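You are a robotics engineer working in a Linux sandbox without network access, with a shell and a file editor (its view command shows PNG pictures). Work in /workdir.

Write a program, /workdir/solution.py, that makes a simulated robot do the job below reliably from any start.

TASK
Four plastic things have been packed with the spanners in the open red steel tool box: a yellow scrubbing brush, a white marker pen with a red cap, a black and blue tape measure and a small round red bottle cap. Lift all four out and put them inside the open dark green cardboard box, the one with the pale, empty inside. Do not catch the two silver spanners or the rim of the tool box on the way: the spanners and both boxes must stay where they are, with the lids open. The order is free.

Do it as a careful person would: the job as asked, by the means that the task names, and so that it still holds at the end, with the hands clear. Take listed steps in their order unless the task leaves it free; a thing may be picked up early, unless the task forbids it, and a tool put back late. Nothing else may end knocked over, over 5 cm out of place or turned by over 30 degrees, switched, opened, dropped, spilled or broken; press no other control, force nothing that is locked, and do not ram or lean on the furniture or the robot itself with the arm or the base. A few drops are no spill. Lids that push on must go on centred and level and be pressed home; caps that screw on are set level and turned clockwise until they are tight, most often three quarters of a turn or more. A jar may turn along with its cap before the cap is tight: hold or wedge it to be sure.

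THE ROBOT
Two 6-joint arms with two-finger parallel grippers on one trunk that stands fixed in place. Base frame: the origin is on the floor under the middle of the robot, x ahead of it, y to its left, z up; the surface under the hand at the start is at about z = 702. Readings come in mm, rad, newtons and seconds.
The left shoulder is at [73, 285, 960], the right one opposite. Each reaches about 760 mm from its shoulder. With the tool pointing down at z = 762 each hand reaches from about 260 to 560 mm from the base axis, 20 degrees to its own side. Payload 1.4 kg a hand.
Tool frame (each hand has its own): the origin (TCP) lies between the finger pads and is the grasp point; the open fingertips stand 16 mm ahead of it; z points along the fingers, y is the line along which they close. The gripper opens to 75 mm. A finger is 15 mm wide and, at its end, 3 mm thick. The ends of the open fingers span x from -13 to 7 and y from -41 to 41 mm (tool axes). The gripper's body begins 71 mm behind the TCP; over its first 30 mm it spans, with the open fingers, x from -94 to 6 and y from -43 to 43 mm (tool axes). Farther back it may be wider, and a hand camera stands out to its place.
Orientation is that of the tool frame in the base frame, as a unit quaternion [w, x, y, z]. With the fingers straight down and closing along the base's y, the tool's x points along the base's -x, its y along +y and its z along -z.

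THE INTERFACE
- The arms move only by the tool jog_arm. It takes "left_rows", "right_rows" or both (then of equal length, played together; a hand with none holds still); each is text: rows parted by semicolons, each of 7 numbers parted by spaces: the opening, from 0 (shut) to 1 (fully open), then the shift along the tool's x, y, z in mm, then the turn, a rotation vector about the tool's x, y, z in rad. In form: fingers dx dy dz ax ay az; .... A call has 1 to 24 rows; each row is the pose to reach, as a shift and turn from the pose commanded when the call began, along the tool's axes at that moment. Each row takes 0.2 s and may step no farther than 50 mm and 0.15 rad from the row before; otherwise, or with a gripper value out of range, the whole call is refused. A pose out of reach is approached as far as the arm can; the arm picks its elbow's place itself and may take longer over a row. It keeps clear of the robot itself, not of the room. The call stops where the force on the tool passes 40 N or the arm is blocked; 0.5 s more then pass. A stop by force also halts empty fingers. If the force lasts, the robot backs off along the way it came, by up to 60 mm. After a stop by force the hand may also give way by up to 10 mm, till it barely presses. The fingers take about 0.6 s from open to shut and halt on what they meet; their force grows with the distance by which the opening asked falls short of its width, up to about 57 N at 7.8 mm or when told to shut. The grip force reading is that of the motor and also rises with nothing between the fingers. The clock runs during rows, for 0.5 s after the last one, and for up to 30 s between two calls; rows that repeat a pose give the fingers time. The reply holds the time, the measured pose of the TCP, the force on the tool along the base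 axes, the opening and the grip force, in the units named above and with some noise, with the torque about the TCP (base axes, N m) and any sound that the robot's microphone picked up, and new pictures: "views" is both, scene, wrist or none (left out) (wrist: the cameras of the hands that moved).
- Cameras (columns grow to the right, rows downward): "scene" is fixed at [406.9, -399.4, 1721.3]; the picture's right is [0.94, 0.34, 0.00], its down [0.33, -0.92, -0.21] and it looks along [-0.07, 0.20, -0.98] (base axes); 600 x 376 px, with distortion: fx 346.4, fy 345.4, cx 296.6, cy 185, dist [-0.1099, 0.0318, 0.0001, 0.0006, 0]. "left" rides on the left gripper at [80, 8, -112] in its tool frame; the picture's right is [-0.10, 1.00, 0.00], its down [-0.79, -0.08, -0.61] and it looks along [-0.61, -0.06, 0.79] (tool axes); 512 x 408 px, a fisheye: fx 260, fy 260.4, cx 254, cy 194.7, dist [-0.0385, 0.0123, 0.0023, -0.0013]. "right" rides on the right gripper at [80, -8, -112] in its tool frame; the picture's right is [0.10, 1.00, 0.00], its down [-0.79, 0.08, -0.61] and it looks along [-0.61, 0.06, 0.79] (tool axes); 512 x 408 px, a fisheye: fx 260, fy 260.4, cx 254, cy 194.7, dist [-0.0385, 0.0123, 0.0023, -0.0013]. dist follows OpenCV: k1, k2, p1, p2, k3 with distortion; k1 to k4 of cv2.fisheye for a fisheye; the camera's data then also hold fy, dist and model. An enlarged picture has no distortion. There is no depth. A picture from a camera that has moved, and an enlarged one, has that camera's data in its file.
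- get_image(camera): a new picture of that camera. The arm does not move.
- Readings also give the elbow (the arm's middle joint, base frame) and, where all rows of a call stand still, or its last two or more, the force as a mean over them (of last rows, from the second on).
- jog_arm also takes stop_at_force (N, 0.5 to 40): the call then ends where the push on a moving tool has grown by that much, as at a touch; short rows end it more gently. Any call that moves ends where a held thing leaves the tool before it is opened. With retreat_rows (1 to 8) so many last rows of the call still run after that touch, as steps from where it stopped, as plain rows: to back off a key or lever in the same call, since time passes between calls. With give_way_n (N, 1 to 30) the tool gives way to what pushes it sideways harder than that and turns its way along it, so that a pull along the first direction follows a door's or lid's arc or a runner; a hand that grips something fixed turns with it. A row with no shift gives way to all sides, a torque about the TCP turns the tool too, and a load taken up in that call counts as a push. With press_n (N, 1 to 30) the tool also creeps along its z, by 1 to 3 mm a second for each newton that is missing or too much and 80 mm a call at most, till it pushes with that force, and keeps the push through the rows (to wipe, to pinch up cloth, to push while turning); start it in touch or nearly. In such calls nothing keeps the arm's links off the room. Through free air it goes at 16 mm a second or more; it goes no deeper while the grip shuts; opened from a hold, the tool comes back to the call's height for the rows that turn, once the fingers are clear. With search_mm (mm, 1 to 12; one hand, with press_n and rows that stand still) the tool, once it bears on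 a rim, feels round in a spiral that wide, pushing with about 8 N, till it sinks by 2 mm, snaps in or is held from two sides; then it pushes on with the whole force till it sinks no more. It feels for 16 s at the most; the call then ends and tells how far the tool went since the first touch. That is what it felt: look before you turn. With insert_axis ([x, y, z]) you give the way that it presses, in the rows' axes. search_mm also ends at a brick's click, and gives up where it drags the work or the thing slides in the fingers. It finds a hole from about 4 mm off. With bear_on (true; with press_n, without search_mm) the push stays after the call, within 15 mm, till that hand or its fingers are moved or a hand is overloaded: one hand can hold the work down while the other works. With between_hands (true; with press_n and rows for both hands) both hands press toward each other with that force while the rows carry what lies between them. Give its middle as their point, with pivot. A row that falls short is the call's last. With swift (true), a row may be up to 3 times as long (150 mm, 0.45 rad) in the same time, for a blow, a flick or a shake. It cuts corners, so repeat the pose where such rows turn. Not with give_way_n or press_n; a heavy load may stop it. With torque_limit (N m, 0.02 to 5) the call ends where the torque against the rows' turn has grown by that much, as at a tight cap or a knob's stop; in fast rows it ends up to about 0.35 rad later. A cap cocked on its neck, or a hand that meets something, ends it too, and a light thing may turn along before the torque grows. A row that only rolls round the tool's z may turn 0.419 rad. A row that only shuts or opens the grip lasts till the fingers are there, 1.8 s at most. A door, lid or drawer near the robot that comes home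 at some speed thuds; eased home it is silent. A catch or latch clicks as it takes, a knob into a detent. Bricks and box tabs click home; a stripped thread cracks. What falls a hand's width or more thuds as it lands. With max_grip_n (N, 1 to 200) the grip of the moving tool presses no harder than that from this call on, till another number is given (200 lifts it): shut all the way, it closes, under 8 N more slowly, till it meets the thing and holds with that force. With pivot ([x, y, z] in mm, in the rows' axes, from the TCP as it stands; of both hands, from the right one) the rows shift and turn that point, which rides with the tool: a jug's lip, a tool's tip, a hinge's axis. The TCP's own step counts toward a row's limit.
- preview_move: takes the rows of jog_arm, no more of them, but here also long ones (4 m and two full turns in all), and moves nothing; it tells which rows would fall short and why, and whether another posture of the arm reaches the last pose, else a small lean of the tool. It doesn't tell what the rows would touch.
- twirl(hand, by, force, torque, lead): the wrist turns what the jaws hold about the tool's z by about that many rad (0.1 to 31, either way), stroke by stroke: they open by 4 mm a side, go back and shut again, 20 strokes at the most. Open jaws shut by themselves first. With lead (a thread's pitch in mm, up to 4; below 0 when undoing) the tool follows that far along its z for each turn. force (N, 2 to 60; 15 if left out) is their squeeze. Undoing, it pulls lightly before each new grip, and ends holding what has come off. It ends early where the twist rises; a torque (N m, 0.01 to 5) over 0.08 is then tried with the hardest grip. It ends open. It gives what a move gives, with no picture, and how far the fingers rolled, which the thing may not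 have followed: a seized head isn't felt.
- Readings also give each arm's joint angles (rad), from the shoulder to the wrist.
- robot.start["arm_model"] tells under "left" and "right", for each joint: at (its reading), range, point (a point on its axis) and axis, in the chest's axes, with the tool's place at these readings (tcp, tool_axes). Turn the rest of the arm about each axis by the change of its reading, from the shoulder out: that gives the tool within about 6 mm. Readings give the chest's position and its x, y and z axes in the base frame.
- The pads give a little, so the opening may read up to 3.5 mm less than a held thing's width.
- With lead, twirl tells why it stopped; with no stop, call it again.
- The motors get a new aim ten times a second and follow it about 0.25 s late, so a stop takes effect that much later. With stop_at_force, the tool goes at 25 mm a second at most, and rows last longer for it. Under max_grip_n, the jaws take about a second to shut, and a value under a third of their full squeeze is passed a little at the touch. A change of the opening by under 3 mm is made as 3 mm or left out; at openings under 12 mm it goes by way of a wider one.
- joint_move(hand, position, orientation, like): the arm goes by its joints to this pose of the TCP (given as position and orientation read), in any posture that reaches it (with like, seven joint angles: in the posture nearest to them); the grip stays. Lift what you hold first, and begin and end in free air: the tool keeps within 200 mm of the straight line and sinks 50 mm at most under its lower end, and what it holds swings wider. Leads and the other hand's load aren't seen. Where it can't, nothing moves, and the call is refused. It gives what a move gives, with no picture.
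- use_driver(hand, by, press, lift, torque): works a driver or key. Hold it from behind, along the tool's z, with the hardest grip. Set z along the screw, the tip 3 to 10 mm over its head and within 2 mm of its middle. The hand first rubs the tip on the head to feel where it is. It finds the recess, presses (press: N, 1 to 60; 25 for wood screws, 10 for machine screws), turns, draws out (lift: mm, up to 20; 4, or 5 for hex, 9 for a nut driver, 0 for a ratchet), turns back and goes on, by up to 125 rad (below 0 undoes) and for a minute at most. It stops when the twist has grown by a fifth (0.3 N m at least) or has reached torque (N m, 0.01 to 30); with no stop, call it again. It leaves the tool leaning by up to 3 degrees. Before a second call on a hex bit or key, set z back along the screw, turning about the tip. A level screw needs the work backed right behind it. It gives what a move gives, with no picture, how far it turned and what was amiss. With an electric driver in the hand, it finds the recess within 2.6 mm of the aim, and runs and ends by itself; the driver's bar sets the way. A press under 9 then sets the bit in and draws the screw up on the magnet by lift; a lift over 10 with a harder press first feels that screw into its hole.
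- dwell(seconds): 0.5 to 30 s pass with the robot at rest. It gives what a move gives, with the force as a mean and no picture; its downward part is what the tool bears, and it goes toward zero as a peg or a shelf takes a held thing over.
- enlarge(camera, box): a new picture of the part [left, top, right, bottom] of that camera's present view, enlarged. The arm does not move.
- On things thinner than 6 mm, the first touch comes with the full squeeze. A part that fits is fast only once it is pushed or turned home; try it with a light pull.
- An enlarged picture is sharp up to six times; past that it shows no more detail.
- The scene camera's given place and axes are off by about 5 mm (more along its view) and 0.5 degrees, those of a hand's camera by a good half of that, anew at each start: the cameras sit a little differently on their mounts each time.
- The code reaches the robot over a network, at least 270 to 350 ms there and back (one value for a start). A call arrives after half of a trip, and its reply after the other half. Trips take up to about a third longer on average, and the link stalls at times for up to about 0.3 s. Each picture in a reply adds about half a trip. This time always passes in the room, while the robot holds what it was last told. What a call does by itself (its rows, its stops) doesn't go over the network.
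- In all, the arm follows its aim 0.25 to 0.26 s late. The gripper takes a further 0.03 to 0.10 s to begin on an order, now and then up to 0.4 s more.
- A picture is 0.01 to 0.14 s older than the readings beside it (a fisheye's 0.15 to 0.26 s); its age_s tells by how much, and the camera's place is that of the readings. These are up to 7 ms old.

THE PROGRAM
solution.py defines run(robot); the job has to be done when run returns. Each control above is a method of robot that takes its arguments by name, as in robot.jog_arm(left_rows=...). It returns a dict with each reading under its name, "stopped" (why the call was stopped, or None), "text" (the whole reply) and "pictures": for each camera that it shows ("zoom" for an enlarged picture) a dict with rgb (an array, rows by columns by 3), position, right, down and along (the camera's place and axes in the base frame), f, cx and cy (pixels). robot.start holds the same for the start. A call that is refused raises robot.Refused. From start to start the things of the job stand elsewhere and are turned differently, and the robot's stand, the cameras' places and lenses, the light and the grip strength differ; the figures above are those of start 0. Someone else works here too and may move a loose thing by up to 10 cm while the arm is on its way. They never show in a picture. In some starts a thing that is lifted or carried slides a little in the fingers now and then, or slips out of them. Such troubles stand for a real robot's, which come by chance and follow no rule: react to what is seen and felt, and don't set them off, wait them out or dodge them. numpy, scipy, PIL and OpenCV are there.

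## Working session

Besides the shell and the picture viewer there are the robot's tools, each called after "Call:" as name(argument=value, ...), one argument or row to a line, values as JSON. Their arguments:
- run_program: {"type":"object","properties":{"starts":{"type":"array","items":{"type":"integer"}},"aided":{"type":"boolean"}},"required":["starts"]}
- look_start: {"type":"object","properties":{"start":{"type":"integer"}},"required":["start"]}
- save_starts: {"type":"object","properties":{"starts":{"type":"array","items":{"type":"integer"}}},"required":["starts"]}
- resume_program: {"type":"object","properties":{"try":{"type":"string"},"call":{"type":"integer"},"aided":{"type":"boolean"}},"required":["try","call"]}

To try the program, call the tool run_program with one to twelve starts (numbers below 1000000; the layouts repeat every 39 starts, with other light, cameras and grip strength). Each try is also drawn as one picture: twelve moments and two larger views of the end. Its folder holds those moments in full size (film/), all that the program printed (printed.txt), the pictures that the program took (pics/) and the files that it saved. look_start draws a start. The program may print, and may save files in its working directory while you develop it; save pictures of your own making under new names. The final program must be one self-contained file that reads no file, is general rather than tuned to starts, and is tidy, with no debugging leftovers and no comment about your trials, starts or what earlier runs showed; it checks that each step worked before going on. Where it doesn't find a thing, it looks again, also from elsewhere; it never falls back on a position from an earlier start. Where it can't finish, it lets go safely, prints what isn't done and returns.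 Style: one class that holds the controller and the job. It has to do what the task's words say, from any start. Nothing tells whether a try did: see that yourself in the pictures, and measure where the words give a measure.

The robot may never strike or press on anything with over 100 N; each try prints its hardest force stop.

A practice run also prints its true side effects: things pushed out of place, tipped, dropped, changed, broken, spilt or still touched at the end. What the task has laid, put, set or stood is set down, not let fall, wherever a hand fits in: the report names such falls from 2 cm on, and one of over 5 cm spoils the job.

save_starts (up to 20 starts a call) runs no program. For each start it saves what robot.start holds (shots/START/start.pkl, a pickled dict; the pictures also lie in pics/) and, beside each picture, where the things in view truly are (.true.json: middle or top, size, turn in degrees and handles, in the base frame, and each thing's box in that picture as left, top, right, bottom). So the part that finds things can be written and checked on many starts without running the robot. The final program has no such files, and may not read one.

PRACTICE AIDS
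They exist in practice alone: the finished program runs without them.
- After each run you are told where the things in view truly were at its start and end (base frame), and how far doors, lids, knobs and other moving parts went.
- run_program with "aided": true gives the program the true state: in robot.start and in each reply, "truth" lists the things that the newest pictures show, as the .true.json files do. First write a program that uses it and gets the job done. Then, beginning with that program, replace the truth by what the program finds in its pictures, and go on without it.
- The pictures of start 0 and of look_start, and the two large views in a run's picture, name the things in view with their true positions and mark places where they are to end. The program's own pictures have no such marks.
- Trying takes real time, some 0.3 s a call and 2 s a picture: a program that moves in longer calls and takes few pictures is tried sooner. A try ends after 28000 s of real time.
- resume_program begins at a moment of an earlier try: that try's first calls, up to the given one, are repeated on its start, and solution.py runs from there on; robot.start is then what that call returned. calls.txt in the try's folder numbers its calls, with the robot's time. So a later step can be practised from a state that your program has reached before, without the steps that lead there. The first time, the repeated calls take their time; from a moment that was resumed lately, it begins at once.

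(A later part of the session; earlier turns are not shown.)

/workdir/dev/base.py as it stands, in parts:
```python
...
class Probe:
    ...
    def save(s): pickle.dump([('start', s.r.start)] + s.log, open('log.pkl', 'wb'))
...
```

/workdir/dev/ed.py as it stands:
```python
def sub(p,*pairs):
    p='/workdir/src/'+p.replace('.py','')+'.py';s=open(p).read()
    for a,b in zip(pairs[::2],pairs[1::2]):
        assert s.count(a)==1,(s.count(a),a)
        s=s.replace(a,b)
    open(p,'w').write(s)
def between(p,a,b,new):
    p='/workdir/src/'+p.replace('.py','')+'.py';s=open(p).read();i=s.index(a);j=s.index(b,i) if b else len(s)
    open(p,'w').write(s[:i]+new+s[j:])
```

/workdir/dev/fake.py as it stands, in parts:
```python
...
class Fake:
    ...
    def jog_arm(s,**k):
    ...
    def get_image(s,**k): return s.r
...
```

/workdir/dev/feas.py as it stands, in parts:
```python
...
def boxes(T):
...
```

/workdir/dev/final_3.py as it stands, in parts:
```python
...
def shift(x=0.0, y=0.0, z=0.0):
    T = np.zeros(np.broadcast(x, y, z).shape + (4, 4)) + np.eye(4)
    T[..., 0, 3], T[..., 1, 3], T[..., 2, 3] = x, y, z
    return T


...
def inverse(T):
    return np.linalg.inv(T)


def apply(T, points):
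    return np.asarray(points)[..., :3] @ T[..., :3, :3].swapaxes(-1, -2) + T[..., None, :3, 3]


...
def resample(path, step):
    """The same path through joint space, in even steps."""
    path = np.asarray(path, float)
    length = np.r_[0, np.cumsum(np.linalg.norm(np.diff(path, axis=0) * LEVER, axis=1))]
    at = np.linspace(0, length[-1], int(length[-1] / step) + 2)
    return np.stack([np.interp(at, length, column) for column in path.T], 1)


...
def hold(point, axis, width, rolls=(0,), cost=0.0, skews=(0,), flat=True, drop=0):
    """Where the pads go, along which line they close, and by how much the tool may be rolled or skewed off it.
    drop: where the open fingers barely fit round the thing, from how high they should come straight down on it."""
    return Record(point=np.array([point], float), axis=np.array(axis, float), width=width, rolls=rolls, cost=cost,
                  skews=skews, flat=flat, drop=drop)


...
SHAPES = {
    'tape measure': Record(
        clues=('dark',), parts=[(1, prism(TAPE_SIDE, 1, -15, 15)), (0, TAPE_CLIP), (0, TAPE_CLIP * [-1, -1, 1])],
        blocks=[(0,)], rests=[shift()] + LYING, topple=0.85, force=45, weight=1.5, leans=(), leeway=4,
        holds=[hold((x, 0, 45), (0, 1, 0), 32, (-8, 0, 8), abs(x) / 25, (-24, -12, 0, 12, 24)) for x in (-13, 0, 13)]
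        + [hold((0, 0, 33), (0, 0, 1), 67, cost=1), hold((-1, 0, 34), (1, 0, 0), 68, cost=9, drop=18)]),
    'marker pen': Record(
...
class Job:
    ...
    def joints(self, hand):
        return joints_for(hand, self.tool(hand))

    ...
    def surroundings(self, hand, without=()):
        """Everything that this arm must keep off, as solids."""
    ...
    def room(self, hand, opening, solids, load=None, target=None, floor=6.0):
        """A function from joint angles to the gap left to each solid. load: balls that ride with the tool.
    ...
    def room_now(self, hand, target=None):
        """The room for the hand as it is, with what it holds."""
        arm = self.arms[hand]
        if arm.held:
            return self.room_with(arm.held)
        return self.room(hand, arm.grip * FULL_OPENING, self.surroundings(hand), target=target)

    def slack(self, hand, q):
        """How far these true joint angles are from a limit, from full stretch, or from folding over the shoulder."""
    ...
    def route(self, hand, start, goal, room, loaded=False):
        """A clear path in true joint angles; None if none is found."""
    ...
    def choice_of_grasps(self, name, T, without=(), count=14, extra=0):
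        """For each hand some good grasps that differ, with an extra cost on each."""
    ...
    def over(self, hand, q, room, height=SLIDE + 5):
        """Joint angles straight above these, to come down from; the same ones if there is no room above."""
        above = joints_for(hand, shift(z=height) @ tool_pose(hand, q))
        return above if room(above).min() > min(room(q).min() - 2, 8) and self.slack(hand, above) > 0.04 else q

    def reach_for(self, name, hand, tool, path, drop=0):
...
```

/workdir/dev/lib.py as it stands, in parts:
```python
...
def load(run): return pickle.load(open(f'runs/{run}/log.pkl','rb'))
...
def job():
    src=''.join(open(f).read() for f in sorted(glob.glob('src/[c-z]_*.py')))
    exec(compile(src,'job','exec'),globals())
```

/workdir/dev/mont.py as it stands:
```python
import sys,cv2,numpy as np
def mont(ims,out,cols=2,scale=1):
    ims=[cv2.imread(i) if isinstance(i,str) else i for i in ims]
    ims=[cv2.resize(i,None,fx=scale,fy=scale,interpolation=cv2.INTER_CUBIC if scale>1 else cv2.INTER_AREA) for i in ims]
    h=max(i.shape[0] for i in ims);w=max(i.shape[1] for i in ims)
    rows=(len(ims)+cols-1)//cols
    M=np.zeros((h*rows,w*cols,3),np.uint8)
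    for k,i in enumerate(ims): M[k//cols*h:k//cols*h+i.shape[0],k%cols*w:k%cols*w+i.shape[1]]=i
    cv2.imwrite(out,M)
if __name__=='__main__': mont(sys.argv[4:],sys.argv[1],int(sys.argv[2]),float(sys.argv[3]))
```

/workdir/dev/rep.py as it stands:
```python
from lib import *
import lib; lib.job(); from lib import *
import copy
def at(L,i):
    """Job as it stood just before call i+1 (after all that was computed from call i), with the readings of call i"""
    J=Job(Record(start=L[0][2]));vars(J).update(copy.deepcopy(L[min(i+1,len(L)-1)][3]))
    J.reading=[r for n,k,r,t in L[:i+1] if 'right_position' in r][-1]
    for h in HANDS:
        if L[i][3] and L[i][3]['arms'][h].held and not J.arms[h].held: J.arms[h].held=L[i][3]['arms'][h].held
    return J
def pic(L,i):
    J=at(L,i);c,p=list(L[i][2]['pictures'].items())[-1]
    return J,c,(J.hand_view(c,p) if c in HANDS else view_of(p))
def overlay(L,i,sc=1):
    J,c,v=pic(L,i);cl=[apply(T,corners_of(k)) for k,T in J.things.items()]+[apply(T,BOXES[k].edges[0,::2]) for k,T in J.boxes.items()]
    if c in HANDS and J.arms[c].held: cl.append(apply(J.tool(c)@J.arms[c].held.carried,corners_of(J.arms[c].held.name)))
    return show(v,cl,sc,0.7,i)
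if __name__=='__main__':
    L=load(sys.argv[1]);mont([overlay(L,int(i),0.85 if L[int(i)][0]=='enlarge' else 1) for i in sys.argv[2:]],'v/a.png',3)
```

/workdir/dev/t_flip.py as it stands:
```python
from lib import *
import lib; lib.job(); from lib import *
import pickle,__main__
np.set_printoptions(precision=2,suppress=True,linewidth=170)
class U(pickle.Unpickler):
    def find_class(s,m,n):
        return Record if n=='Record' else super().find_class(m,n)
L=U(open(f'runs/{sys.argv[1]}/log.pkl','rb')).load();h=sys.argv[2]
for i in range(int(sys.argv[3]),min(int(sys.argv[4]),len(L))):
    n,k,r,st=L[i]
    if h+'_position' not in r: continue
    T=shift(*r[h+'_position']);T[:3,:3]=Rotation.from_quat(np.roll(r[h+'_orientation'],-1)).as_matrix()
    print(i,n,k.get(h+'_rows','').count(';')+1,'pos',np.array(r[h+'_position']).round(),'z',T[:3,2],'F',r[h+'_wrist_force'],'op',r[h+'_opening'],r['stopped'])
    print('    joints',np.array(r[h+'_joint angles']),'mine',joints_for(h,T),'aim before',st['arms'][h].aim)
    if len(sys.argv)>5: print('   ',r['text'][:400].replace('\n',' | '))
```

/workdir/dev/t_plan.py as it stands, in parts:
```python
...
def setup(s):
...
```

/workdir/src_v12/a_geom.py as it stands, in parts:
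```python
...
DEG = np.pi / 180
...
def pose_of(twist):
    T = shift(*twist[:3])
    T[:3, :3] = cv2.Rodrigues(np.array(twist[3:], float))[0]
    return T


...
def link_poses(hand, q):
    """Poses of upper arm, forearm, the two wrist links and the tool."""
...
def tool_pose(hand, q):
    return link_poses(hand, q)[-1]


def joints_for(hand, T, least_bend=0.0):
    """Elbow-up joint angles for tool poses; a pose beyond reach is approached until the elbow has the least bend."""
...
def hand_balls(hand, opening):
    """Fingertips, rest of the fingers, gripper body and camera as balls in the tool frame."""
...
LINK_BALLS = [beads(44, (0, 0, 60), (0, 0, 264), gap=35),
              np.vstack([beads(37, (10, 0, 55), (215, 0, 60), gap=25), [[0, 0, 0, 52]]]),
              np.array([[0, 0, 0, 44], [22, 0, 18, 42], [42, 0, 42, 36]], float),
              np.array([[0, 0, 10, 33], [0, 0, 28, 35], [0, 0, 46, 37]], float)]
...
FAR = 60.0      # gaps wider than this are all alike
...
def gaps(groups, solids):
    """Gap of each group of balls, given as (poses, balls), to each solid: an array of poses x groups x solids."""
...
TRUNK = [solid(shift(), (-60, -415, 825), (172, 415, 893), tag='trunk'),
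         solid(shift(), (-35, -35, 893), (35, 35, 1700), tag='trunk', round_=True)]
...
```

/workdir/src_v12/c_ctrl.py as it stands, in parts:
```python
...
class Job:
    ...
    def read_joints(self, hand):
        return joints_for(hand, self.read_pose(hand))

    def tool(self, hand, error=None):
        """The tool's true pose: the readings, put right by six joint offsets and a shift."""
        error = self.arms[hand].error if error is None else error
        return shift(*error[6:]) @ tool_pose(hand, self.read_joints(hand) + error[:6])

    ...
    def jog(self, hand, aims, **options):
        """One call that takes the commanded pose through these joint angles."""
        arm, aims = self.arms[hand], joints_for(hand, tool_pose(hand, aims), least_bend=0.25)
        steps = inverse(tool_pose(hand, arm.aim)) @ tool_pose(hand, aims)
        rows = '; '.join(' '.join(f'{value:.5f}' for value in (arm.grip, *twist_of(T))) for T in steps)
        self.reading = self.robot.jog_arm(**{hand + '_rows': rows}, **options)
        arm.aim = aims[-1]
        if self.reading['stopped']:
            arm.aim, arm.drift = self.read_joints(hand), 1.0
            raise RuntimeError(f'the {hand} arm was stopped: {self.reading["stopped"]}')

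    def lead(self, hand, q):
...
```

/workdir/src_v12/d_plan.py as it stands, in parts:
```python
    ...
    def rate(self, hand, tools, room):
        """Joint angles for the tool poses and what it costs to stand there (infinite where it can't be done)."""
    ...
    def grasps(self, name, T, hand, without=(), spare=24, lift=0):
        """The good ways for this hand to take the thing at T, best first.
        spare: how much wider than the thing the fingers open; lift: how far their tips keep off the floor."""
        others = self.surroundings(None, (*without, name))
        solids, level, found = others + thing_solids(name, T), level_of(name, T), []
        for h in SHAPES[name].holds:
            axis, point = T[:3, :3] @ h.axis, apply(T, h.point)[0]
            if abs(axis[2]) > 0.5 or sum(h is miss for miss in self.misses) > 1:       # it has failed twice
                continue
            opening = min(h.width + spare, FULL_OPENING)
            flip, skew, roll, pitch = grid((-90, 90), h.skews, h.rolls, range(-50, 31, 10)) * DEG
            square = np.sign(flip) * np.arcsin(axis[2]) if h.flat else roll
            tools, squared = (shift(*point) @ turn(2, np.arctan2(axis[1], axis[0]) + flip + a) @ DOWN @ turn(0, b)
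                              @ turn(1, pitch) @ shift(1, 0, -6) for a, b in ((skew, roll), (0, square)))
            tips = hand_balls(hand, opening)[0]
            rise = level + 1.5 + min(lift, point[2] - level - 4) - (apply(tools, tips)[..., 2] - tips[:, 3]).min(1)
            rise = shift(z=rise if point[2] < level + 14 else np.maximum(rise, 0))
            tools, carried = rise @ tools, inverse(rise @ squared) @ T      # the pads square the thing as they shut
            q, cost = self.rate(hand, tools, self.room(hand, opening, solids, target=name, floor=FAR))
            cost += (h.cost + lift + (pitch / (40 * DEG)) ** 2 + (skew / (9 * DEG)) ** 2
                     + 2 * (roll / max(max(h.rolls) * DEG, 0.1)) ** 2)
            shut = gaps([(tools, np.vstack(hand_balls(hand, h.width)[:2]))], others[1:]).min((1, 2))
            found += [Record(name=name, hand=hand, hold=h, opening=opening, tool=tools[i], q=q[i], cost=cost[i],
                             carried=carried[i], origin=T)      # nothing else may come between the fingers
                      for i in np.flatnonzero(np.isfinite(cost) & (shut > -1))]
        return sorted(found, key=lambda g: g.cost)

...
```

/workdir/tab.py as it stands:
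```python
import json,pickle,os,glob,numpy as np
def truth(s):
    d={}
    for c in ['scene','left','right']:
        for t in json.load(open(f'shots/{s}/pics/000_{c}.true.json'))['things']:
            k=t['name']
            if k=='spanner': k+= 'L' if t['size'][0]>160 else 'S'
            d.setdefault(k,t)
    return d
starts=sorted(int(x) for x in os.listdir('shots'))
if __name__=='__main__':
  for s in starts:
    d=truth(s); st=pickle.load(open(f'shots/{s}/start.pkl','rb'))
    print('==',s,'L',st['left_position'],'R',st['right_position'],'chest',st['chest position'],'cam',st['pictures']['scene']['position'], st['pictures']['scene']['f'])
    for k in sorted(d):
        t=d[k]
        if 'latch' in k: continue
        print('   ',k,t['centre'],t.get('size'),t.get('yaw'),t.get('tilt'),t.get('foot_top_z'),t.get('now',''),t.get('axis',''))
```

```bash
cd /workdir && cat > dev/t_body2.py <<'EOF'
from lib import *
import lib; lib.job(); from lib import *
import pickle,glob
np.set_printoptions(precision=2,suppress=True,linewidth=170)
class U(pickle.Unpickler):
    def find_class(s,m,n):
        return Record if n=='Record' else super().find_class(m,n)
res=[]
for f in sorted(sum([glob.glob(f'runs/{p}*/log.pkl') for p in ('016','018','021','022','023','037')],[])):
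    L=U(open(f,'rb')).load()
    for i,(n,k,r,st) in enumerate(L):
        if n!='jog_arm' or r['stopped']: continue
        h='right' if 'right_rows' in k else 'left'
        rows=np.array([[float(x) for x in row.split()] for row in k[h+'_rows'].split(';')])
        q=joints_for(h,tool_pose(h,st['arms'][h].aim)@np.array([pose_of(t) for t in rows[:,1:]]))
        links=link_poses(h,q);groups=list(zip(links,LINK_BALLS))+[(links[-1],b) for b in hand_balls(h,r[h+'_opening'])]
        g=gaps(groups,TRUNK).min(2).min(0)
        res.append((f.split('/')[1],i,h,g,any('out of reach' in key for key in r),q[:,4].max(),q[:,4].min()))
for j,nm in enumerate('upper fore wrist knuckle tips fingers body camera'.split()):
    print(nm,[(a[4:],b,round(float(g[j])),'X' if x else '') for a,b,h,g,x,*_ in sorted(res,key=lambda r:r[3][j])[:7]])
print('j5',[(r[0][4:],r[1],round(r[5],2),r[4]) for r in sorted(res,key=lambda r:-r[5])[:8]])
EOF
./py dev/t_body2.py
```

```text
upper [('start2044', 38, 30, ''), ('start2044', 39, 30, ''), ('start75', 82, 31, ''), ('start75', 83, 31, ''), ('start2044', 40, 31, ''), ('start3920', 27, 31, ''), ('start3920', 28, 32, '')]
fore [('start2044', 38, 53, ''), ('start2044', 39, 54, ''), ('start2044', 40, 58, ''), ('start2044', 1, 60, ''), ('start2044', 2, 60, ''), ('start2044', 7, 60, ''), ('start2044', 8, 60, '')]
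wrist [('start11923', 144, 35, 'X'), ('start3913', 77, 45, ''), ('start3913', 78, 46, ''), ('start3913', 50, 47, ''), ('start11923', 145, 47, 'X'), ('start3913', 51, 48, ''), ('start3913', 18, 48, '')]
knuckle [('start11923', 144, 17, 'X'), ('start3913', 77, 26, ''), ('start11923', 145, 26, 'X'), ('start3913', 78, 27, ''), ('start11923', 143, 28, 'X'), ('start3913', 79, 30, ''), ('start3913', 80, 30, '')]
tips [('start3928', 109, 41, ''), ('start3928', 110, 46, ''), ('start3928', 114, 48, ''), ('start2056', 44, 59, ''), ('start2044', 1, 60, ''), ('start2044', 2, 60, ''), ('start2044', 7, 60, '')]
fingers [('start3928', 113, 25, ''), ('start3928', 110, 26, ''), ('start3928', 111, 27, ''), ('start3913', 80, 27, ''), ('start3928', 112, 30, ''), ('start3928', 114, 30, ''), ('start3928', 109, 34, '')]
body [('start11923', 144, 11, 'X'), ('start3913', 77, 18, ''), ('start3913', 80, 18, ''), ('start3913', 78, 19, ''), ('start3913', 76, 20, ''), ('start11923', 145, 21, 'X'), ('start3913', 79, 22, '')]
camera [('start3928', 111, 5, ''), ('start3928', 110, 5, ''), ('start3928', 112, 6, ''), ('start3928', 113, 7, ''), ('start11923', 143, 11, 'X'), ('start11923', 144, 11, 'X'), ('start11923', 23, 12, '')]
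j5 [('start11923', 143, np.float64(2.66), True), ('start11811', 42, np.float64(2.61), False), ('start11923', 142, np.float64(2.58), False), ('start11872', 122, np.float64(2.57), False), ('start11923', 145, np.float64(2.56), True), ('start75', 97, np.float64(2.54), False), ('start11923', 144, np.float64(2.49), True), ('start2044', 104, np.float64(2.49), False)]
```

```bash
cd /workdir && cat > /tmp/e5.py <<'EOF'
from ed import *
sub('c_ctrl','''        if self.reading['stopped']:
            arm.aim, arm.drift = self.read_joints(hand), 1.0
            raise RuntimeError(f'the {hand} arm was stopped: {self.reading["stopped"]}')
''','''        shortfall = [why for key, why in self.reading.items() if 'out of reach' in key]
        if self.reading['stopped'] or shortfall:
            arm.aim, arm.drift = self.read_joints(hand), 1.0
            raise RuntimeError(f'the {hand} arm was stopped: {self.reading["stopped"] or shortfall[0]}')
''')
EOF
./py /tmp/e5.py; sed -n '/move tape measure right 13.35/,/did not get hold/p' runs/037_start11923/debug.txt | cut -c1-140; ./py dev/t_flip.py 037_start11923 right 35 42 | grep -v joints; ls runs/037_start11923/pics | sed -n 14,26p | tr '\n' ' '; grep -n "" runs/037_start11923/calls.txt | sed -n 36,41p | tr '\n' ' '; sed -n '/move tape measure/,/did not get hold/p' runs/022_start3928/debug.txt | head -12 | cut -c1-140;  grep "found tape" runs/022_start3928/debug.txt | head -3
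```

```text
[31 162s] move tape measure right 13.35 22.58 width 68 to [ 324.  -267.2  705. ]
[34 214s] register 440 [-1.3 -2.3 -1. ]
[34 214s] recheck tape measure 1.0 0.8 0.83 [0.7 1.1]
[34 214s] recheck bottle cap 0.99 0.63 0.65 [-0.1  0.6]
[35 217s] register 290 [ 1.5  0.9 -0.9]
[35 217s] recheck tape measure 0.99 0.54 0.59 [1.8 1.9]
[35 217s] recheck bottle cap 1.0 0.7 0.73 [-0.6  0.8]
[40 229s] grip tape measure 0.0 [ 0.3 -0.4  1.6]
[43 243s] PRINT Trouble: the right hand did not get hold of the tape measure
35 jog_arm 6 pos [392.  45. 760.] z [-0.12  0.07 -0.99] F [-6.4, -4.0, 0.9] op 74.9 None
36 jog_arm 9 pos [365.  45. 761.] z [-0.16  0.06 -0.98] F [7.1, 4.8, -2.7] op 74.9 None
37 jog_arm 3 pos [360.  46. 763.] z [-0.16  0.06 -0.98] F [5.6, 4.1, -2.0] op 74.9 None
38 jog_arm 5 pos [361.  46. 750.] z [-0.17  0.06 -0.98] F [0.3, 0.3, 1.0] op 74.9 None
39 jog_arm 3 pos [360.  45. 744.] z [-0.17  0.06 -0.98] F [-5.3, -4.0, 1.0] op 74.9 None
40 jog_arm 1 pos [362.  44. 741.] z [-0.16  0.05 -0.99] F [0.1, -1.4, 0.6] op 0.0 None
41 jog_arm 1 pos [360.  44. 741.] z [-0.18  0.05 -0.98] F [-4.3, -3.1, 1.0] op 74.6 None
011_left.png 013_left.json 013_left.png 015_left.json 015_left.png 016_right.json 016_right.png 021_right.json 021_right.png 026_right.json 026_right.png 027_right.json 027_right.png 36:36 221.1 s jog_arm 37:37 222.5 s jog_arm 38:38 224.3 s jog_arm 39:39 225.7 s jog_arm 40:40 228.9 s jog_arm 41:41 230.3 s jog_arm [31 173s] move tape measure right 13.5 19.42 width 68 to [ 294.4 -274.6  705. ]
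[34 213s] register 483 [ 1.  -3.3 -2.6]
[34 213s] recheck tape measure 1.0 0.64 0.7 [-0.4  0.7]
[34 213s] recheck bottle cap 0.96 0.62 0.69 [-0.5  3.1]
[35 216s] register 266 [ 0.1 -0.5 -0.5]
[35 216s] recheck tape measure 0.99 0.55 0.61 [-0.6  2.6]
[35 216s] recheck bottle cap 1.0 0.62 0.64 [-1.8  0.8]
[38 224s] grip tape measure 0.0 [ 1.2 -0.4 -0.1]
[41 240s] PRINT Trouble: the right hand did not get hold of the tape measure
[69 337s] move tape measure right 15.94 20.82 width 68 to [ 281.4 -270.4  705. ]
[72 371s] register 418 [ 1.6 -2.4  0.1]
[72 371s] recheck bottle cap 1.01 0.66 0.68 [-1.4  0.1]
[5 21s] found tape measure steel [353.9  29.2 705. ] -97.3 1.0
[44 240s] found tape measure steel [310.8  56.3 705. ] -77.38 1.0
[57 288s] found tape measure steel [309.6  56.  705. ] -81.48 1.0
```

```bash
cd /workdir && cat > solution.py <<'EOF'
import numpy as np
def tape(r): return [(t['centre'], t['yaw'], t['tilt']) for t in r.get('truth', []) if t['name'] == 'tape measure']
def run(robot):
    r = robot.get_image(camera='right'); print('before', tape(r))
    for f in (8, 15, 25, 45):
        r = robot.jog_arm(right_rows='0 0 0 0 0 0 0', max_grip_n=f, views='wrist')
        print(f, r['right_opening'], r['right_grip_force'], r['stopped'], tape(r))
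        r = robot.dwell(seconds=1.0); print('   dwell', r['right_opening'], r['right_grip_force'])
EOF
cp dev/final_3.py /tmp/keep.py
```

```text
(no output)
```

Call:
resume_program(
  try="037_start11923",
  call=39,
  aided=true,
)

```text
start 11923: the program ran to its end; ended at 243 s after 9 calls; force stops 0; side effects: none; picture: runs/038_start11923/film.png
truly, at the start (base frame, mm): scrubbing brush middle [592.0, 3.0, 747.0], turned -90.0 degrees; green brake pad box middle [294.0, -215.0, 737.0], turned -12.0 degrees; marker pen middle [472.0, 0.0, 714.0], turned -90.0 degrees; tape measure middle [361.0, 40.0, 738.0], turned -90.0 degrees; lid middle [362.0, -50.0, 716.0], turned -90.0 degrees; spanner middle [537.0, 37.0, 709.0], turned -90.0 degrees; spanner middle [422.0, 10.0, 708.0], turned -90.0 degrees; tool box lid middle [482.0, 186.0, 896.0], turned to 100.0 degrees (shut 0.0, open 100.0); green brake pad box lid middle [330.0, -58.0, 840.0], turned to 150.0 degrees (shut 0.0, open 150.0); fuel bottle cap middle [600.0, -300.0, 886.0], turned -90.0 degrees; red tool box middle [482.0, 20.0, 740.0], turned 0.0 degrees; fuel bottle middle [600.0, -300.0, 797.0], turned -90.0 degrees; right tool box latch middle [622.0, -109.0, 764.0], turned to 0.0 degrees (shut 0.0, open 60.0); funnel middle [620.0, -440.0, 752.0], turned -90.0 degrees
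truly, at the end (base frame, mm): scrubbing brush middle [592.0, 3.0, 747.0], turned -90.0 degrees; green brake pad box middle [294.0, -216.0, 737.0], turned -12.0 degrees; marker pen middle [284.0, -224.0, 714.0], turned 163.0 degrees; tape measure middle [322.0, 61.0, 738.0], turned -64.0 degrees; lid middle [362.0, -50.0, 716.0], turned -90.0 degrees; spanner middle [537.0, 37.0, 709.0], turned -90.0 degrees; spanner middle [422.0, 10.0, 708.0], turned -90.0 degrees; red tool box middle [482.0, 20.0, 740.0], turned 0.0 degrees; green brake pad box lid middle [330.0, -58.0, 840.0], turned to 150.0 degrees (shut 0.0, open 150.0); left tool box latch middle [342.0, -109.0, 764.0], turned to 0.0 degrees (shut 0.0, open 60.0); tool box lid middle [482.0, 186.0, 896.0], turned to 100.0 degrees (shut 0.0, open 100.0); right tool box latch middle [622.0, -109.0, 764.0], turned to 0.0 degrees (shut 0.0, open 60.0); fuel bottle middle [600.0, -300.0, 797.0], turned -90.0 degrees; fuel bottle cap middle [600.0, -300.0, 886.0], turned -90.0 degrees
truly, parts that move: tool box lid turns from 0 (shut) to 100 (open) degrees: 100 at the start, 100 to 100 on the way, 100 at the end; green brake pad box lid turns from 0 (shut) to 150 (open) degrees: 150 at the start, 150 to 150 on the way, 150 at the end; right tool box latch turns from 0 (shut) to 60 (open) degrees: 0 at the start, 0 to 0 on the way, 0 at the end; crimper anvil slides from 0 (shut) to 11 (open) mm: -0 at the start, -0 to -0 on the way, -0 at the end; left tool box latch turns from 0 (shut) to 60 (open) degrees: 0 at the start, 0 to 0 on the way, 0 at the end
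before [([351.0, 42.0, 738.0], -73.0, 1)]
8 0.0 35.0 None [([322.0, 61.0, 738.0], -64.0, 1)]
   dwell 0.0 35.4
15 0.0 34.9 None [([322.0, 61.0, 738.0], -64.0, 1)]
   dwell 0.0 35.0
25 0.0 35.1 None [([322.0, 61.0, 738.0], -64.0, 1)]
   dwell 0.0 35.1
45 0.0 34.7 None [([322.0, 61.0, 738.0], -64.0, 1)]
   dwell 0.0 35.5
```

```bash
cd /workdir && cp dev/final_3.py solution.py && cat > dev/t_side.py <<'EOF'
"""offline: true clearance of the fingers to the tape along the approach, before the last straight stretch"""
from t_plan import *
from scipy.spatial import ConvexHull
from multiprocessing import Pool
hull=ConvexHull(SHAPES['tape measure'].parts[0][1]).equations
def one(s):
    J=setup(s);del J.things['marker pen'];name='tape measure';T=J.things[name];out=[str(s)]
    g=next(g for g in J.choice_of_grasps(name,T) if g.hold.width==68 and g.hand=='right')
    J.arms['right'].grip=1.0;room=J.room_now('right',name);top=J.over('right',g.q,room,g.hold.drop)
    out.append(f'cost {g.cost:.1f} drop {(tool_pose("right",top)-g.tool)[2,3]:.0f}')
    for _ in range(3):
        p=J.route('right',J.joints('right'),top,room)
        if p is None: out.append('none');continue
        p=resample(p,3)[-60:];tips=hand_balls('right',75)[0];P_=apply(inverse(T)@tool_pose('right',p),tips)
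        d=((P_@hull[:,:3].T+hull[:,3]).max(-1)-tips[:,3]).min()
        S=J.surroundings('right',(name,));gap=J.room('right',75,S)(p).min(0)
        out.append(f'| tape {d:.1f} {S[gap.argmin()].tag} {gap.min():.1f}')
    return ' '.join(out)
with Pool(2) as p:
    for r in p.imap(one,[55,18,26,28,38,36,33]): print(r,flush=True)
EOF
echo before; ./py dev/t_side.py; cat > /tmp/e6.py <<'EOF'
from ed import *
sub('f_act','''        """Joint angles straight above these, to come down from; the same ones if there is no room above."""
        above = joints_for(hand, shift(z=height) @ tool_pose(hand, q))
        return above if room(above).min() > min(room(q).min() - 2, 8) and self.slack(hand, above) > 0.04 else q
''','''        """Joint angles straight above these, to come down from: by that height, or as far as there is room."""
        above = joints_for(hand, shift(z=np.linspace(0, height, 10)) @ tool_pose(hand, q))
        gap = room(above).min(1)
        return above[np.cumprod((gap[1:] > min(gap[0] - 2, 8)) & (self.slack(hand, above[1:]) > 0.04)).sum()]
''')
sub('a_geom','cost=9, drop=18','cost=9, drop=32')
EOF
./py /tmp/e6.py; echo after; ./py dev/t_side.py
```

```text
before
55 cost 14.6 drop 18 | tape 3.8 card lid 8.0 | tape 3.8 card lid 9.0 | tape 3.8 card lid 7.8
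18 cost 14.4 drop 18 none none | tape 4.0 card lid 10.2
26 cost 14.0 drop 18 | tape 3.9 card lid 17.0 | tape 3.9 card lid 18.8 | tape 3.9 card lid 19.6
28 cost 14.8 drop 18 | tape 1.9 card lid 9.8 | tape 3.4 card lid 12.9 none
38 cost 14.5 drop 18 | tape 3.7 card lid 6.8 | tape 3.7 card lid 6.8 | tape 3.7 card lid 6.5
36 cost 14.5 drop 18 | tape 3.6 bottle cap 36.2 | tape 3.6 bottle cap 36.0 | tape 3.6 bottle cap 36.2
33 cost 24.4 drop 18 | tape 3.7 card lid 7.7 | tape 3.7 card lid 7.7 | tape 3.7 card lid 7.7
after
55 cost 14.6 drop 18 | tape 2.2 card lid 9.2 | tape 3.0 card lid 9.1 | tape 3.8 card lid 8.9
18 cost 14.4 drop 25 none none none
26 cost 14.0 drop 32 | tape 8.3 card lid 15.6 | tape 9.0 card lid 16.9 | tape 9.0 card lid 13.8
28 cost 14.8 drop 28 | tape 3.5 card lid 7.5 none none
38 cost 14.5 drop 18 | tape 3.6 card lid 7.0 | tape 3.6 card lid 6.9 | tape 3.6 card lid 7.0
36 cost 14.5 drop 32 | tape 8.4 card lid 43.6 | tape 8.4 card lid 43.3 | tape 8.4 card lid 43.6
33 cost 24.4 drop 32 | tape 8.6 card lid 5.4 | tape 3.5 card lid 5.4 | tape 8.6 card lid 5.4
```

```bash
cd /workdir && for r in 11733 11811 11775 11853 11872; do echo "== $r"; grep "\] move tape\|\] drag tape\|found tape\|Trouble\|grip tape" runs/037_start$r/debug.txt | cut -c1-130; done; cat > /tmp/e7.py <<'EOF'
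from ed import *
sub('d_plan','''            q, cost = self.rate(hand, tools, self.room(hand, opening, solids, target=name, floor=FAR))
            cost += (h.cost''','''            room = self.room(hand, opening, solids, target=name, floor=FAR)
            q, cost = self.rate(hand, tools, room)
            if h.drop:      # coming in from the side instead, the fingers are apt to knock it round
                cost += 10 * np.isinf(self.rate(hand, shift(z=h.drop) @ tools, room)[1])
            cost += (h.cost''')
EOF
./py /tmp/e7.py; time ./py dev/t_shift.py 55 18 28 38 1055 1018 1028 1038
```

```text
== 11733
[5 22s] found tape measure steel [429.5 172.4 705. ] -92.0 1.0
[26 140s] drag tape measure left 1.34 8.54 [ 6.9 39.4] [9.9 0. ]
[38 203s] found tape measure steel [437.1 199.6 705. ] -90.03 1.0
[38 203s] move tape measure right 12.22 15.64 width 32 to [ 413.9 -129.9  705. ]
[48 278s] grip tape measure 31.8 [-0.4 -0.8 -0.9]
== 11811
[5 25s] found tape measure steel [426.  182.4 705. ] -90.35 1.0
[28 150s] drag tape measure left 1.45 8.13 [ 6.9 39.4] [9.6 0. ]
[39 210s] found tape measure steel [435.8 214.2 705. ] -90.69 1.0
[39 210s] move tape measure left 8.25 11.83 width 32 to [ 408.9 -117.1  705. ]
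[45 273s] grip tape measure 32.0 [-0.1  0.3  0.9]
[57 305s] found tape measure card [ 397.3 -116.2  705. ] 157.88 1.0
== 11775
[5 24s] found tape measure steel [385.4 130.  705. ] -89.68 1.0
[26 126s] move tape measure right 14.37 27.52 width 68 to [ 428.6 -237.   705. ]
[37 178s] grip tape measure 71.4 [ 0.  -0.1 -0.3]
== 11853
[5 25s] found tape measure steel [384.3 123.3 705. ] -89.74 1.0
[16 114s] PRINT Trouble: the left arm is 38 mm off its path
[52 287s] move tape measure right 6.86 11.54 width 32 to [ 516.5 -231.5  705. ]
[57 330s] grip tape measure 31.9 [-1.  -0.1 -1.6]
== 11872
[5 27s] found tape measure steel [434.9  37.9 705. ] -90.2 1.0
[14 126s] PRINT Trouble: there is no clear path for the right arm
[62 358s] move tape measure right 13.96 19.04 width 68 to [ 373.5 -284.2  705. ]
[71 403s] grip tape measure 71.4 [-1.8  1.7 -0.2]
55 | mark r16 16+3 r12 | drag tape l 1>9 | tape r32 6+12 | drag bott l 4>7 | bott r40 3+9 | brus r26 6+11 r32 [10,7]  130s
18 | mark r16 10+2 | drag tape l 2>11 | tape r32 7+4 | drag bott l 5>13 | bott r40 4+9 | tape r68 13+6 REPACK | brus r26 5+22 r22 [4,2]  158s
28 | mark r16 7+5 | drag tape l 1>7 | tape r32 6+12 | drag bott l 4>4 | bott r40 2+6 r20 | brus r26 2+13 r22 [9,5]  125s
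38 | mark r16 11+6 r13 | tape r32 13+3 | drag bott l 2>6 | bott r40 3+7 r20 | brus l26 4+10 r22 [9,7]  96s
55 | mark r16 16+5 | drag tape l 1>8 | tape r32 6+8 | drag bott l 4>4 | bott r40 4+8 r10 | brus r26 6+14 r33 [7,4]  142s
18 | mark r16 10+3 | drag tape l 2>10 | tape r32 7+9 | drag bott l 5>7 | bott r40 3+10 r20 | brus r26 4+14 r22 [10,4]  148s
28 | mark r16 6+4 | drag tape l 1>13 | tape r32 6+17 | drag bott l 4>9 | bott r40 3+6 | brus r26 4+13 r22 [9,7]  141s
38 | mark l16 7+13 r38 | tape r32 14+4 | drag bott l 2>5 | bott r40 2+6 r20 | brus l26 2+9 r22 [10,8]  112s
real	8m59.191s
user	15m23.451s
sys	0m53.127s
```

```bash
cd /workdir; sed -n 1,34p runs/037_start11853/debug.txt | grep -v "found\|pack" | cut -c1-150; ./py dev/t_flip.py 037_start11853 left 9 18 | grep -v joints; ls dev/*.py | tr '\n' ' '; sed -n 1,12p dev/t_gap.py
```

```text
[4 25s] map card True [ 451.1 -187.3] 5.06 0.94
[5 25s] map steel True [503.3 103.3] 0.08 0.97
[5 25s] bottle [ 703.8 -260.9] 6276.91
[5 25s] bottle [891.1 -44.7] 1723.57
[5 25s] move marker pen left 8.02 16.23 width 16.5 to [ 425.4 -208.1  714.2]
[6 25s] fingers [ 0.5 -3.  -0.6] 0.94
[8 76s] register 459 [ 6.4  6.  -6.1]
[10 94s] register 437 [  1.5 -10.    3.9]
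[10 94s] recheck brush 0.73 0.95 0.97 [ 3.2 -0.2]
[10 94s] recheck tape measure 1.01 0.52 0.56 [ 0.1 -0.7]
[10 94s] recheck marker pen 1.0 0.68 0.68 [ 0.  -0.1]
[11 98s] register 461 [-0.   0.7  0.9]
[11 98s] recheck brush 0.71 0.94 0.96 [3.  0.9]
[11 98s] recheck tape measure 1.01 0.31 0.39 [0.6 0.3]
[11 98s] recheck marker pen 1.0 0.38 0.43 [-0.3 -0.6]
[13 103s] grip marker pen 16.0 [ 0.2 -1.  -0. ]
[15 112s] box [  0.1 -10.5   4.1] 0.94
[16 114s] PRINT Trouble: the left arm is 38 mm off its path
[16 114s] 
[16 114s] landing [-0.  0.  0.] [9.1 9.1 9.1 9.1 9.1]
[18 131s] register 459 [-0.8 -7.1  4.7]
[19 135s] register 448 [ 0.5  1.  -0.5]
[19 135s] straight down False
[21 140s] put marker pen [ 4.3 -0.1  4.6] [-3.9, 3.0, 4.7] 15.6
[27 157s] map card False [ 458.1 -211.6] 5.11 0.94
[28 157s] map card True [ 458.  -211.4] 5.15 0.95
9 jog_arm 1 pos [368. 104. 933.] z [ 0.23  0.12 -0.96] F [0.8, -0.9, 2.0] op 41.0 None
10 jog_arm 10 pos [494. 151. 805.] z [ 0.17  0.07 -0.98] F [-4.5, 2.2, 1.2] op 41.0 None
11 jog_arm 8 pos [497. 136. 756.] z [ 0.08 -0.12 -0.99] F [-3.4, 0.2, 1.5] op 41.0 None
12 jog_arm 6 pos [493. 113. 727.] z [ 0.06 -0.22 -0.97] F [-4.3, 2.1, 1.0] op 41.0 None
13 jog_arm 1 pos [494. 111. 727.] z [ 0.06 -0.22 -0.97] F [-3.9, 1.8, 0.6] op 16.0 None
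14 jog_arm 18 pos [500. 151. 868.] z [ 0.28 -0.08 -0.96] F [5.9, -3.3, -2.5] op 16.0 None
15 jog_arm 17 pos [ 430. -203.  836.] z [ 0.39 -0.51 -0.77] F [1.9, -0.9, 0.0] op 16.0 None
16 jog_arm 4 pos [ 422. -233.  821.] z [ 0.38 -0.53 -0.76] F [-2.8, 4.8, 4.8] op 16.0 None
17 jog_arm 13 pos [494.  98. 958.] z [ 0.43 -0.14 -0.89] F [3.1, -2.3, 1.7] op 16.0 None
dev/base.py dev/bench.py dev/build.py dev/calls.py dev/cam.py dev/capset.py dev/cardset.py dev/collect.py dev/drop.py dev/ed.py dev/fake.py dev/feas.py dev/feas2.py dev/final_1.py dev/final_2.py dev/final_3.py dev/hard.py dev/held.py dev/lastpic.py dev/lib.py dev/long.py dev/mont.py dev/odd.py dev/p1.py dev/p2.py dev/p3.py dev/reg0.py dev/rep.py dev/sum.py dev/t_33.py dev/t_alarm.py dev/t_bench.py dev/t_body.py dev/t_body2.py dev/t_bot.py dev/t_bot2.py dev/t_bot3.py dev/t_box.py dev/t_box2.py dev/t_boxes.py dev/t_cap.py dev/t_card.py dev/t_clue.py dev/t_clue2.py dev/t_clue3.py dev/t_drags.py dev/t_edge.py dev/t_elb.py dev/t_faces.py dev/t_fing.py dev/t_fing2.py dev/t_fing3.py dev/t_fit.py dev/t_flat.py dev/t_flat2.py dev/t_flat3.py dev/t_flat4.py dev/t_flip.py dev/t_gap.py dev/t_grasp.py dev/t_hard.py dev/t_holds.py dev/t_hunt.py dev/t_inhand.py dev/t_long.py dev/t_lying.py dev/t_lying2.py dev/t_lying3.py dev/t_lying4.py dev/t_lying5.py dev/t_odds.py dev/t_pack.py dev/t_paths.py dev/t_plan.py dev/t_put.py dev/t_reg.py dev/t_route.py dev/t_rp.py dev/t_s2.py dev/t_sheet.py dev/t_shift.py dev/t_shift_old.py dev/t_show.py dev/t_side.py dev/t_slip.py dev/t_start.py dev/t_state.py dev/t_tape.py dev/t_text.py dev/t_topple.py dev/t_topple2.py dev/t_trace.py dev/t_vis.py dev/t_why.py dev/t_x.py dev/t_yaw.py dev/unused.py dev/wire.py dev/wrap.py dev/zooms.py """model gaps at logged calls: RUN hand call..."""
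from rep import *
L=load(sys.argv[1]);h=sys.argv[2]
names=['upper','fore','wrist','knuckle','tips','fingers','body','camera']
for i in map(int,sys.argv[3:]):
    J=at(L,i);S=J.surroundings(h);links=link_poses(h,J.joints(h)[None]);groups=list(zip(links,LINK_BALLS))+[(links[-1],b) for b in hand_balls(h,J.opening(h))]
    g=gaps(groups,S)[0];g[0,[s.tag=='trunk' for s in S]]=60
    print(i,[(names[a],S[b].tag,int(b),round(float(g[a,b]),1)) for a,b in zip(*np.unravel_index(np.argsort(g,axis=None)[:6],g.shape))])
```

View /workdir/runs/037_start11853/film.png

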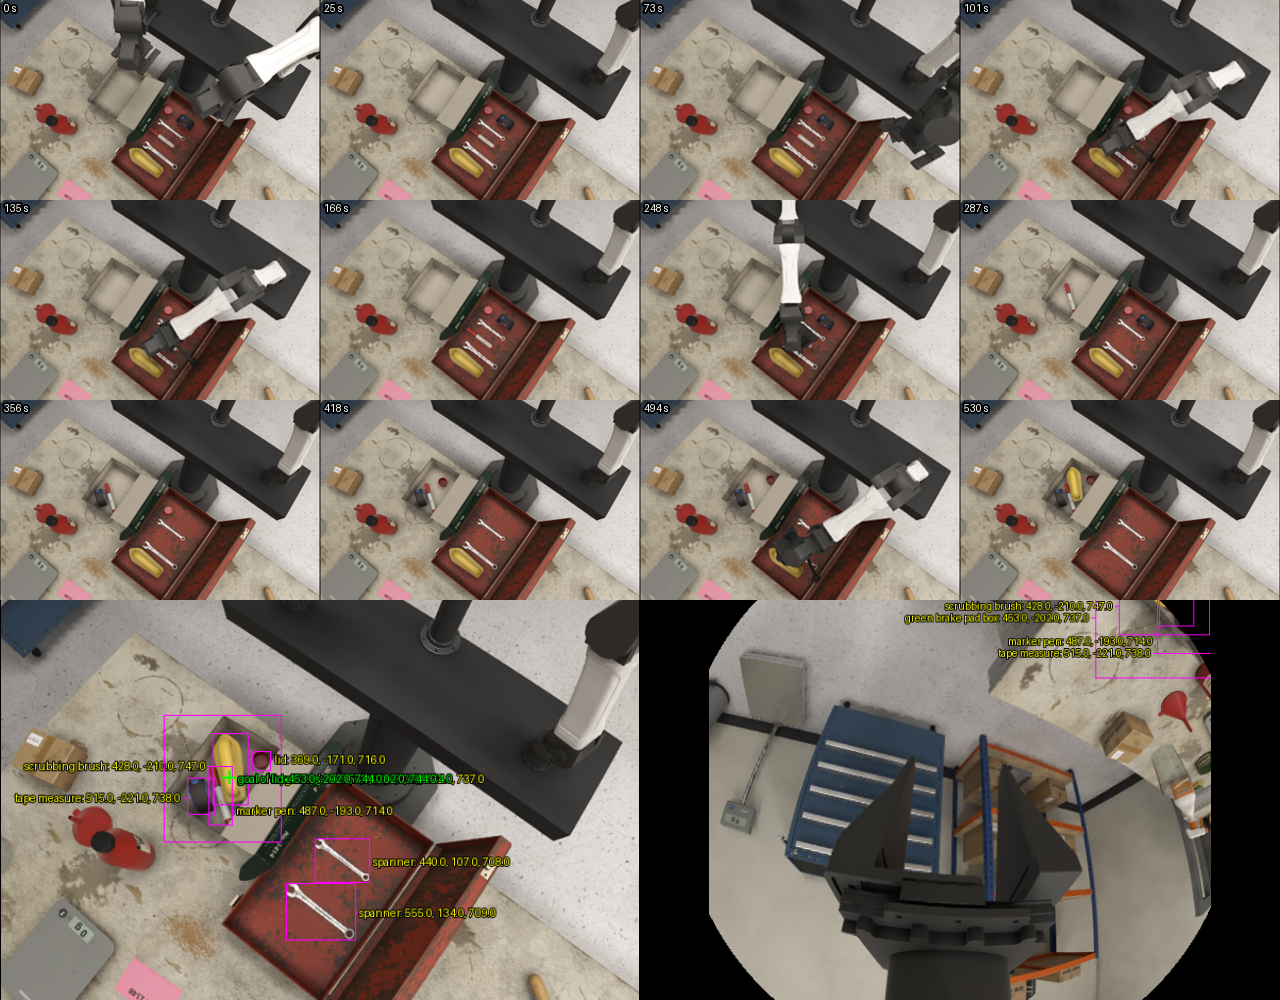

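```bash
cd /workdir && ./py dev/t_gap.py 037_start11853 left 15 16 17; cat > dev/t_rows.py <<'EOF'
"""RUN hand call..: commanded rows and model gaps along them"""
from rep import *
np.set_printoptions(precision=2,suppress=True,linewidth=170)
L=load(sys.argv[1]);h=sys.argv[2]
names=['upper','fore','wrist','knuckle','tips','fingers','body','camera']
for i in map(int,sys.argv[3:]):
    n,k,r,st=L[i];J=at(L,i+1 if len(sys.argv)>0 else i);e=J.arms[h].error
    rows=np.array([[float(x) for x in row.split()] for row in k[h+'_rows'].split(';')])
    T=tool_pose(h,st['arms'][h].aim)@np.array([pose_of(t) for t in rows[:,1:]]);q=joints_for(h,T)
    qt=joints_for(h,shift(*e[6:])@tool_pose(h,q+e[:6]));S=J.surroundings(h)
    links=link_poses(h,qt);g=gaps(list(zip(links,LINK_BALLS))+[(links[-1],b) for b in hand_balls(h,r[h+'_opening'])],S);g[:,0,[s.tag=='trunk' for s in S]]=60
    print('call',i,'err',e[:6]/DEG,e[6:],'read',r[h+'_position'],np.array(r[h+'_joint angles']),r[h+'_wrist_force'],r[h+'_wrist_torque'])
    for t,qq,gg in list(zip(T,q,g))[-9:]:
        a,b=np.unravel_index(gg.argmin(),gg.shape);print('   ',t[:3,3].round(),qq,names[a],S[b].tag,round(float(gg[a,b]),1))
EOF
./py dev/t_rows.py 037_start11853 left 15 16; sed -n 1,30p dev/rep.py | grep -n "def at" -A8
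```

```text
15 [('upper', 'floor', 0, 60.0), ('upper', 'trunk', 1, 60.0), ('upper', 'trunk', 2, 60.0), ('upper', 'steel', 3, 60.0), ('upper', 'steel', 4, 60.0), ('upper', 'steel', 5, 60.0)]
16 [('tips', 'card', 19, 30.9), ('camera', 'steel', 11, 60.0), ('camera', 'steel', 12, 60.0), ('camera', 'steel', 13, 60.0), ('camera', 'steel', 14, 60.0), ('camera', 'steel', 15, 60.0)]
17 [('upper', 'floor', 0, 60.0), ('upper', 'trunk', 1, 60.0), ('upper', 'trunk', 2, 60.0), ('upper', 'steel', 3, 60.0), ('upper', 'steel', 4, 60.0), ('upper', 'steel', 5, 60.0)]
call 15 err [0.18 0.27 1.41 2.89 0.1  0.58] [22.63 -1.81  0.1 ] read [429.7, -203.4, 836.2] [0.87 1.02 0.   1.03 0.4  1.54 0.93] [1.9, -0.9, 0.0] [0.11, 0.01, -0.06]
    [524. -60. 984.] [0.62 0.65 1.15 0.48 1.53 0.38] upper floor 60.0
    [509. -87. 959.] [0.67 0.71 1.14 0.47 1.54 0.46] camera card lid 46.9
    [ 494. -114.  936.] [0.71 0.76 1.12 0.46 1.54 0.56] camera card lid 37.2
    [ 479. -136.  910.] [0.76 0.82 1.11 0.44 1.55 0.65] camera card lid 38.6
    [ 462. -153.  879.] [0.79 0.89 1.11 0.43 1.55 0.73] camera card lid 47.6
    [ 445. -178.  854.] [0.84 0.96 1.08 0.41 1.56 0.82] upper floor 60.0
    [ 432. -199.  839.] [0.87 1.01 1.05 0.39 1.54 0.9 ] upper floor 60.0
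    [ 427. -204.  830.] [0.88 1.03 1.04 0.38 1.54 0.93] tips card 59.8
    [ 427. -204.  830.] [0.88 1.03 1.04 0.38 1.54 0.93] tips card 59.8
call 16 err [0.18 0.27 1.41 2.89 0.1  0.58] [22.63 -1.81  0.1 ] read [421.7, -233.0, 820.6] [0.91 1.12 0.   0.93 0.39 1.55 1.09] [-2.8, 4.8, 4.8] [0.1, -0.06, 0.03]
    [ 416. -218.  806.] [0.91 1.11 0.96 0.42 1.56 1.03] tips card 40.1
    [ 409. -223.  791.] [0.91 1.15 0.95 0.41 1.54 1.08] tips card 35.5
    [ 406. -224.  784.] [0.92 1.16 0.95 0.41 1.54 1.1 ] tips card 34.9
    [ 406. -224.  784.] [0.92 1.16 0.95 0.41 1.54 1.1 ] tips card 34.9
4:def at(L,i):
5-    """Job as it stood just before call i+1 (after all that was computed from call i), with the readings of call i"""
6-    J=Job(Record(start=L[0][2]));vars(J).update(copy.deepcopy(L[min(i+1,len(L)-1)][3]))
7-    J.reading=[r for n,k,r,t in L[:i+1] if 'right_position' in r][-1]
8-    for h in HANDS:
9-        if L[i][3] and L[i][3]['arms'][h].held and not J.arms[h].held: J.arms[h].held=L[i][3]['arms'][h].held
10-    return J
11-def pic(L,i):
12-    J=at(L,i);c,p=list(L[i][2]['pictures'].items())[-1]
```

```bash
cd /workdir && cat > /tmp/m.py <<'EOF'
from rep import *
from PIL import Image
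L=load('037_start11853')
ims=[(i,L[i][2]['pictures']['left']['rgb']) for i in range(11,20) if 'left' in (L[i][2].get('pictures') or {})]
print([i for i,_ in ims])
Image.fromarray(np.hstack([a for i,a in ims if i in (15,18,19)])).save('v/a.png')
J=at(L,15);g=J.arms['left'].held
print(g.hold.point,(J.tool('left')@g.carried).round(2), apply(J.tool('left')@g.carried,np.array([[-67,0,0],[67,0,0.]])).round(), J.boxes['card'][:3,3])
EOF
./py /tmp/m.py
```

```text
[11, 15, 16, 18, 19]
[[-25.   0.   0.]] [[   1.     0.    -0.2  468.1]
 [   0.1    0.9    0.5 -195.9]
 [   0.2   -0.5    0.9  815.6]
 [   0.     0.     0.     1. ]] [[ 402. -199.  804.]
 [ 534. -193.  828.]] [ 451.1 -187.3    0. ]
```

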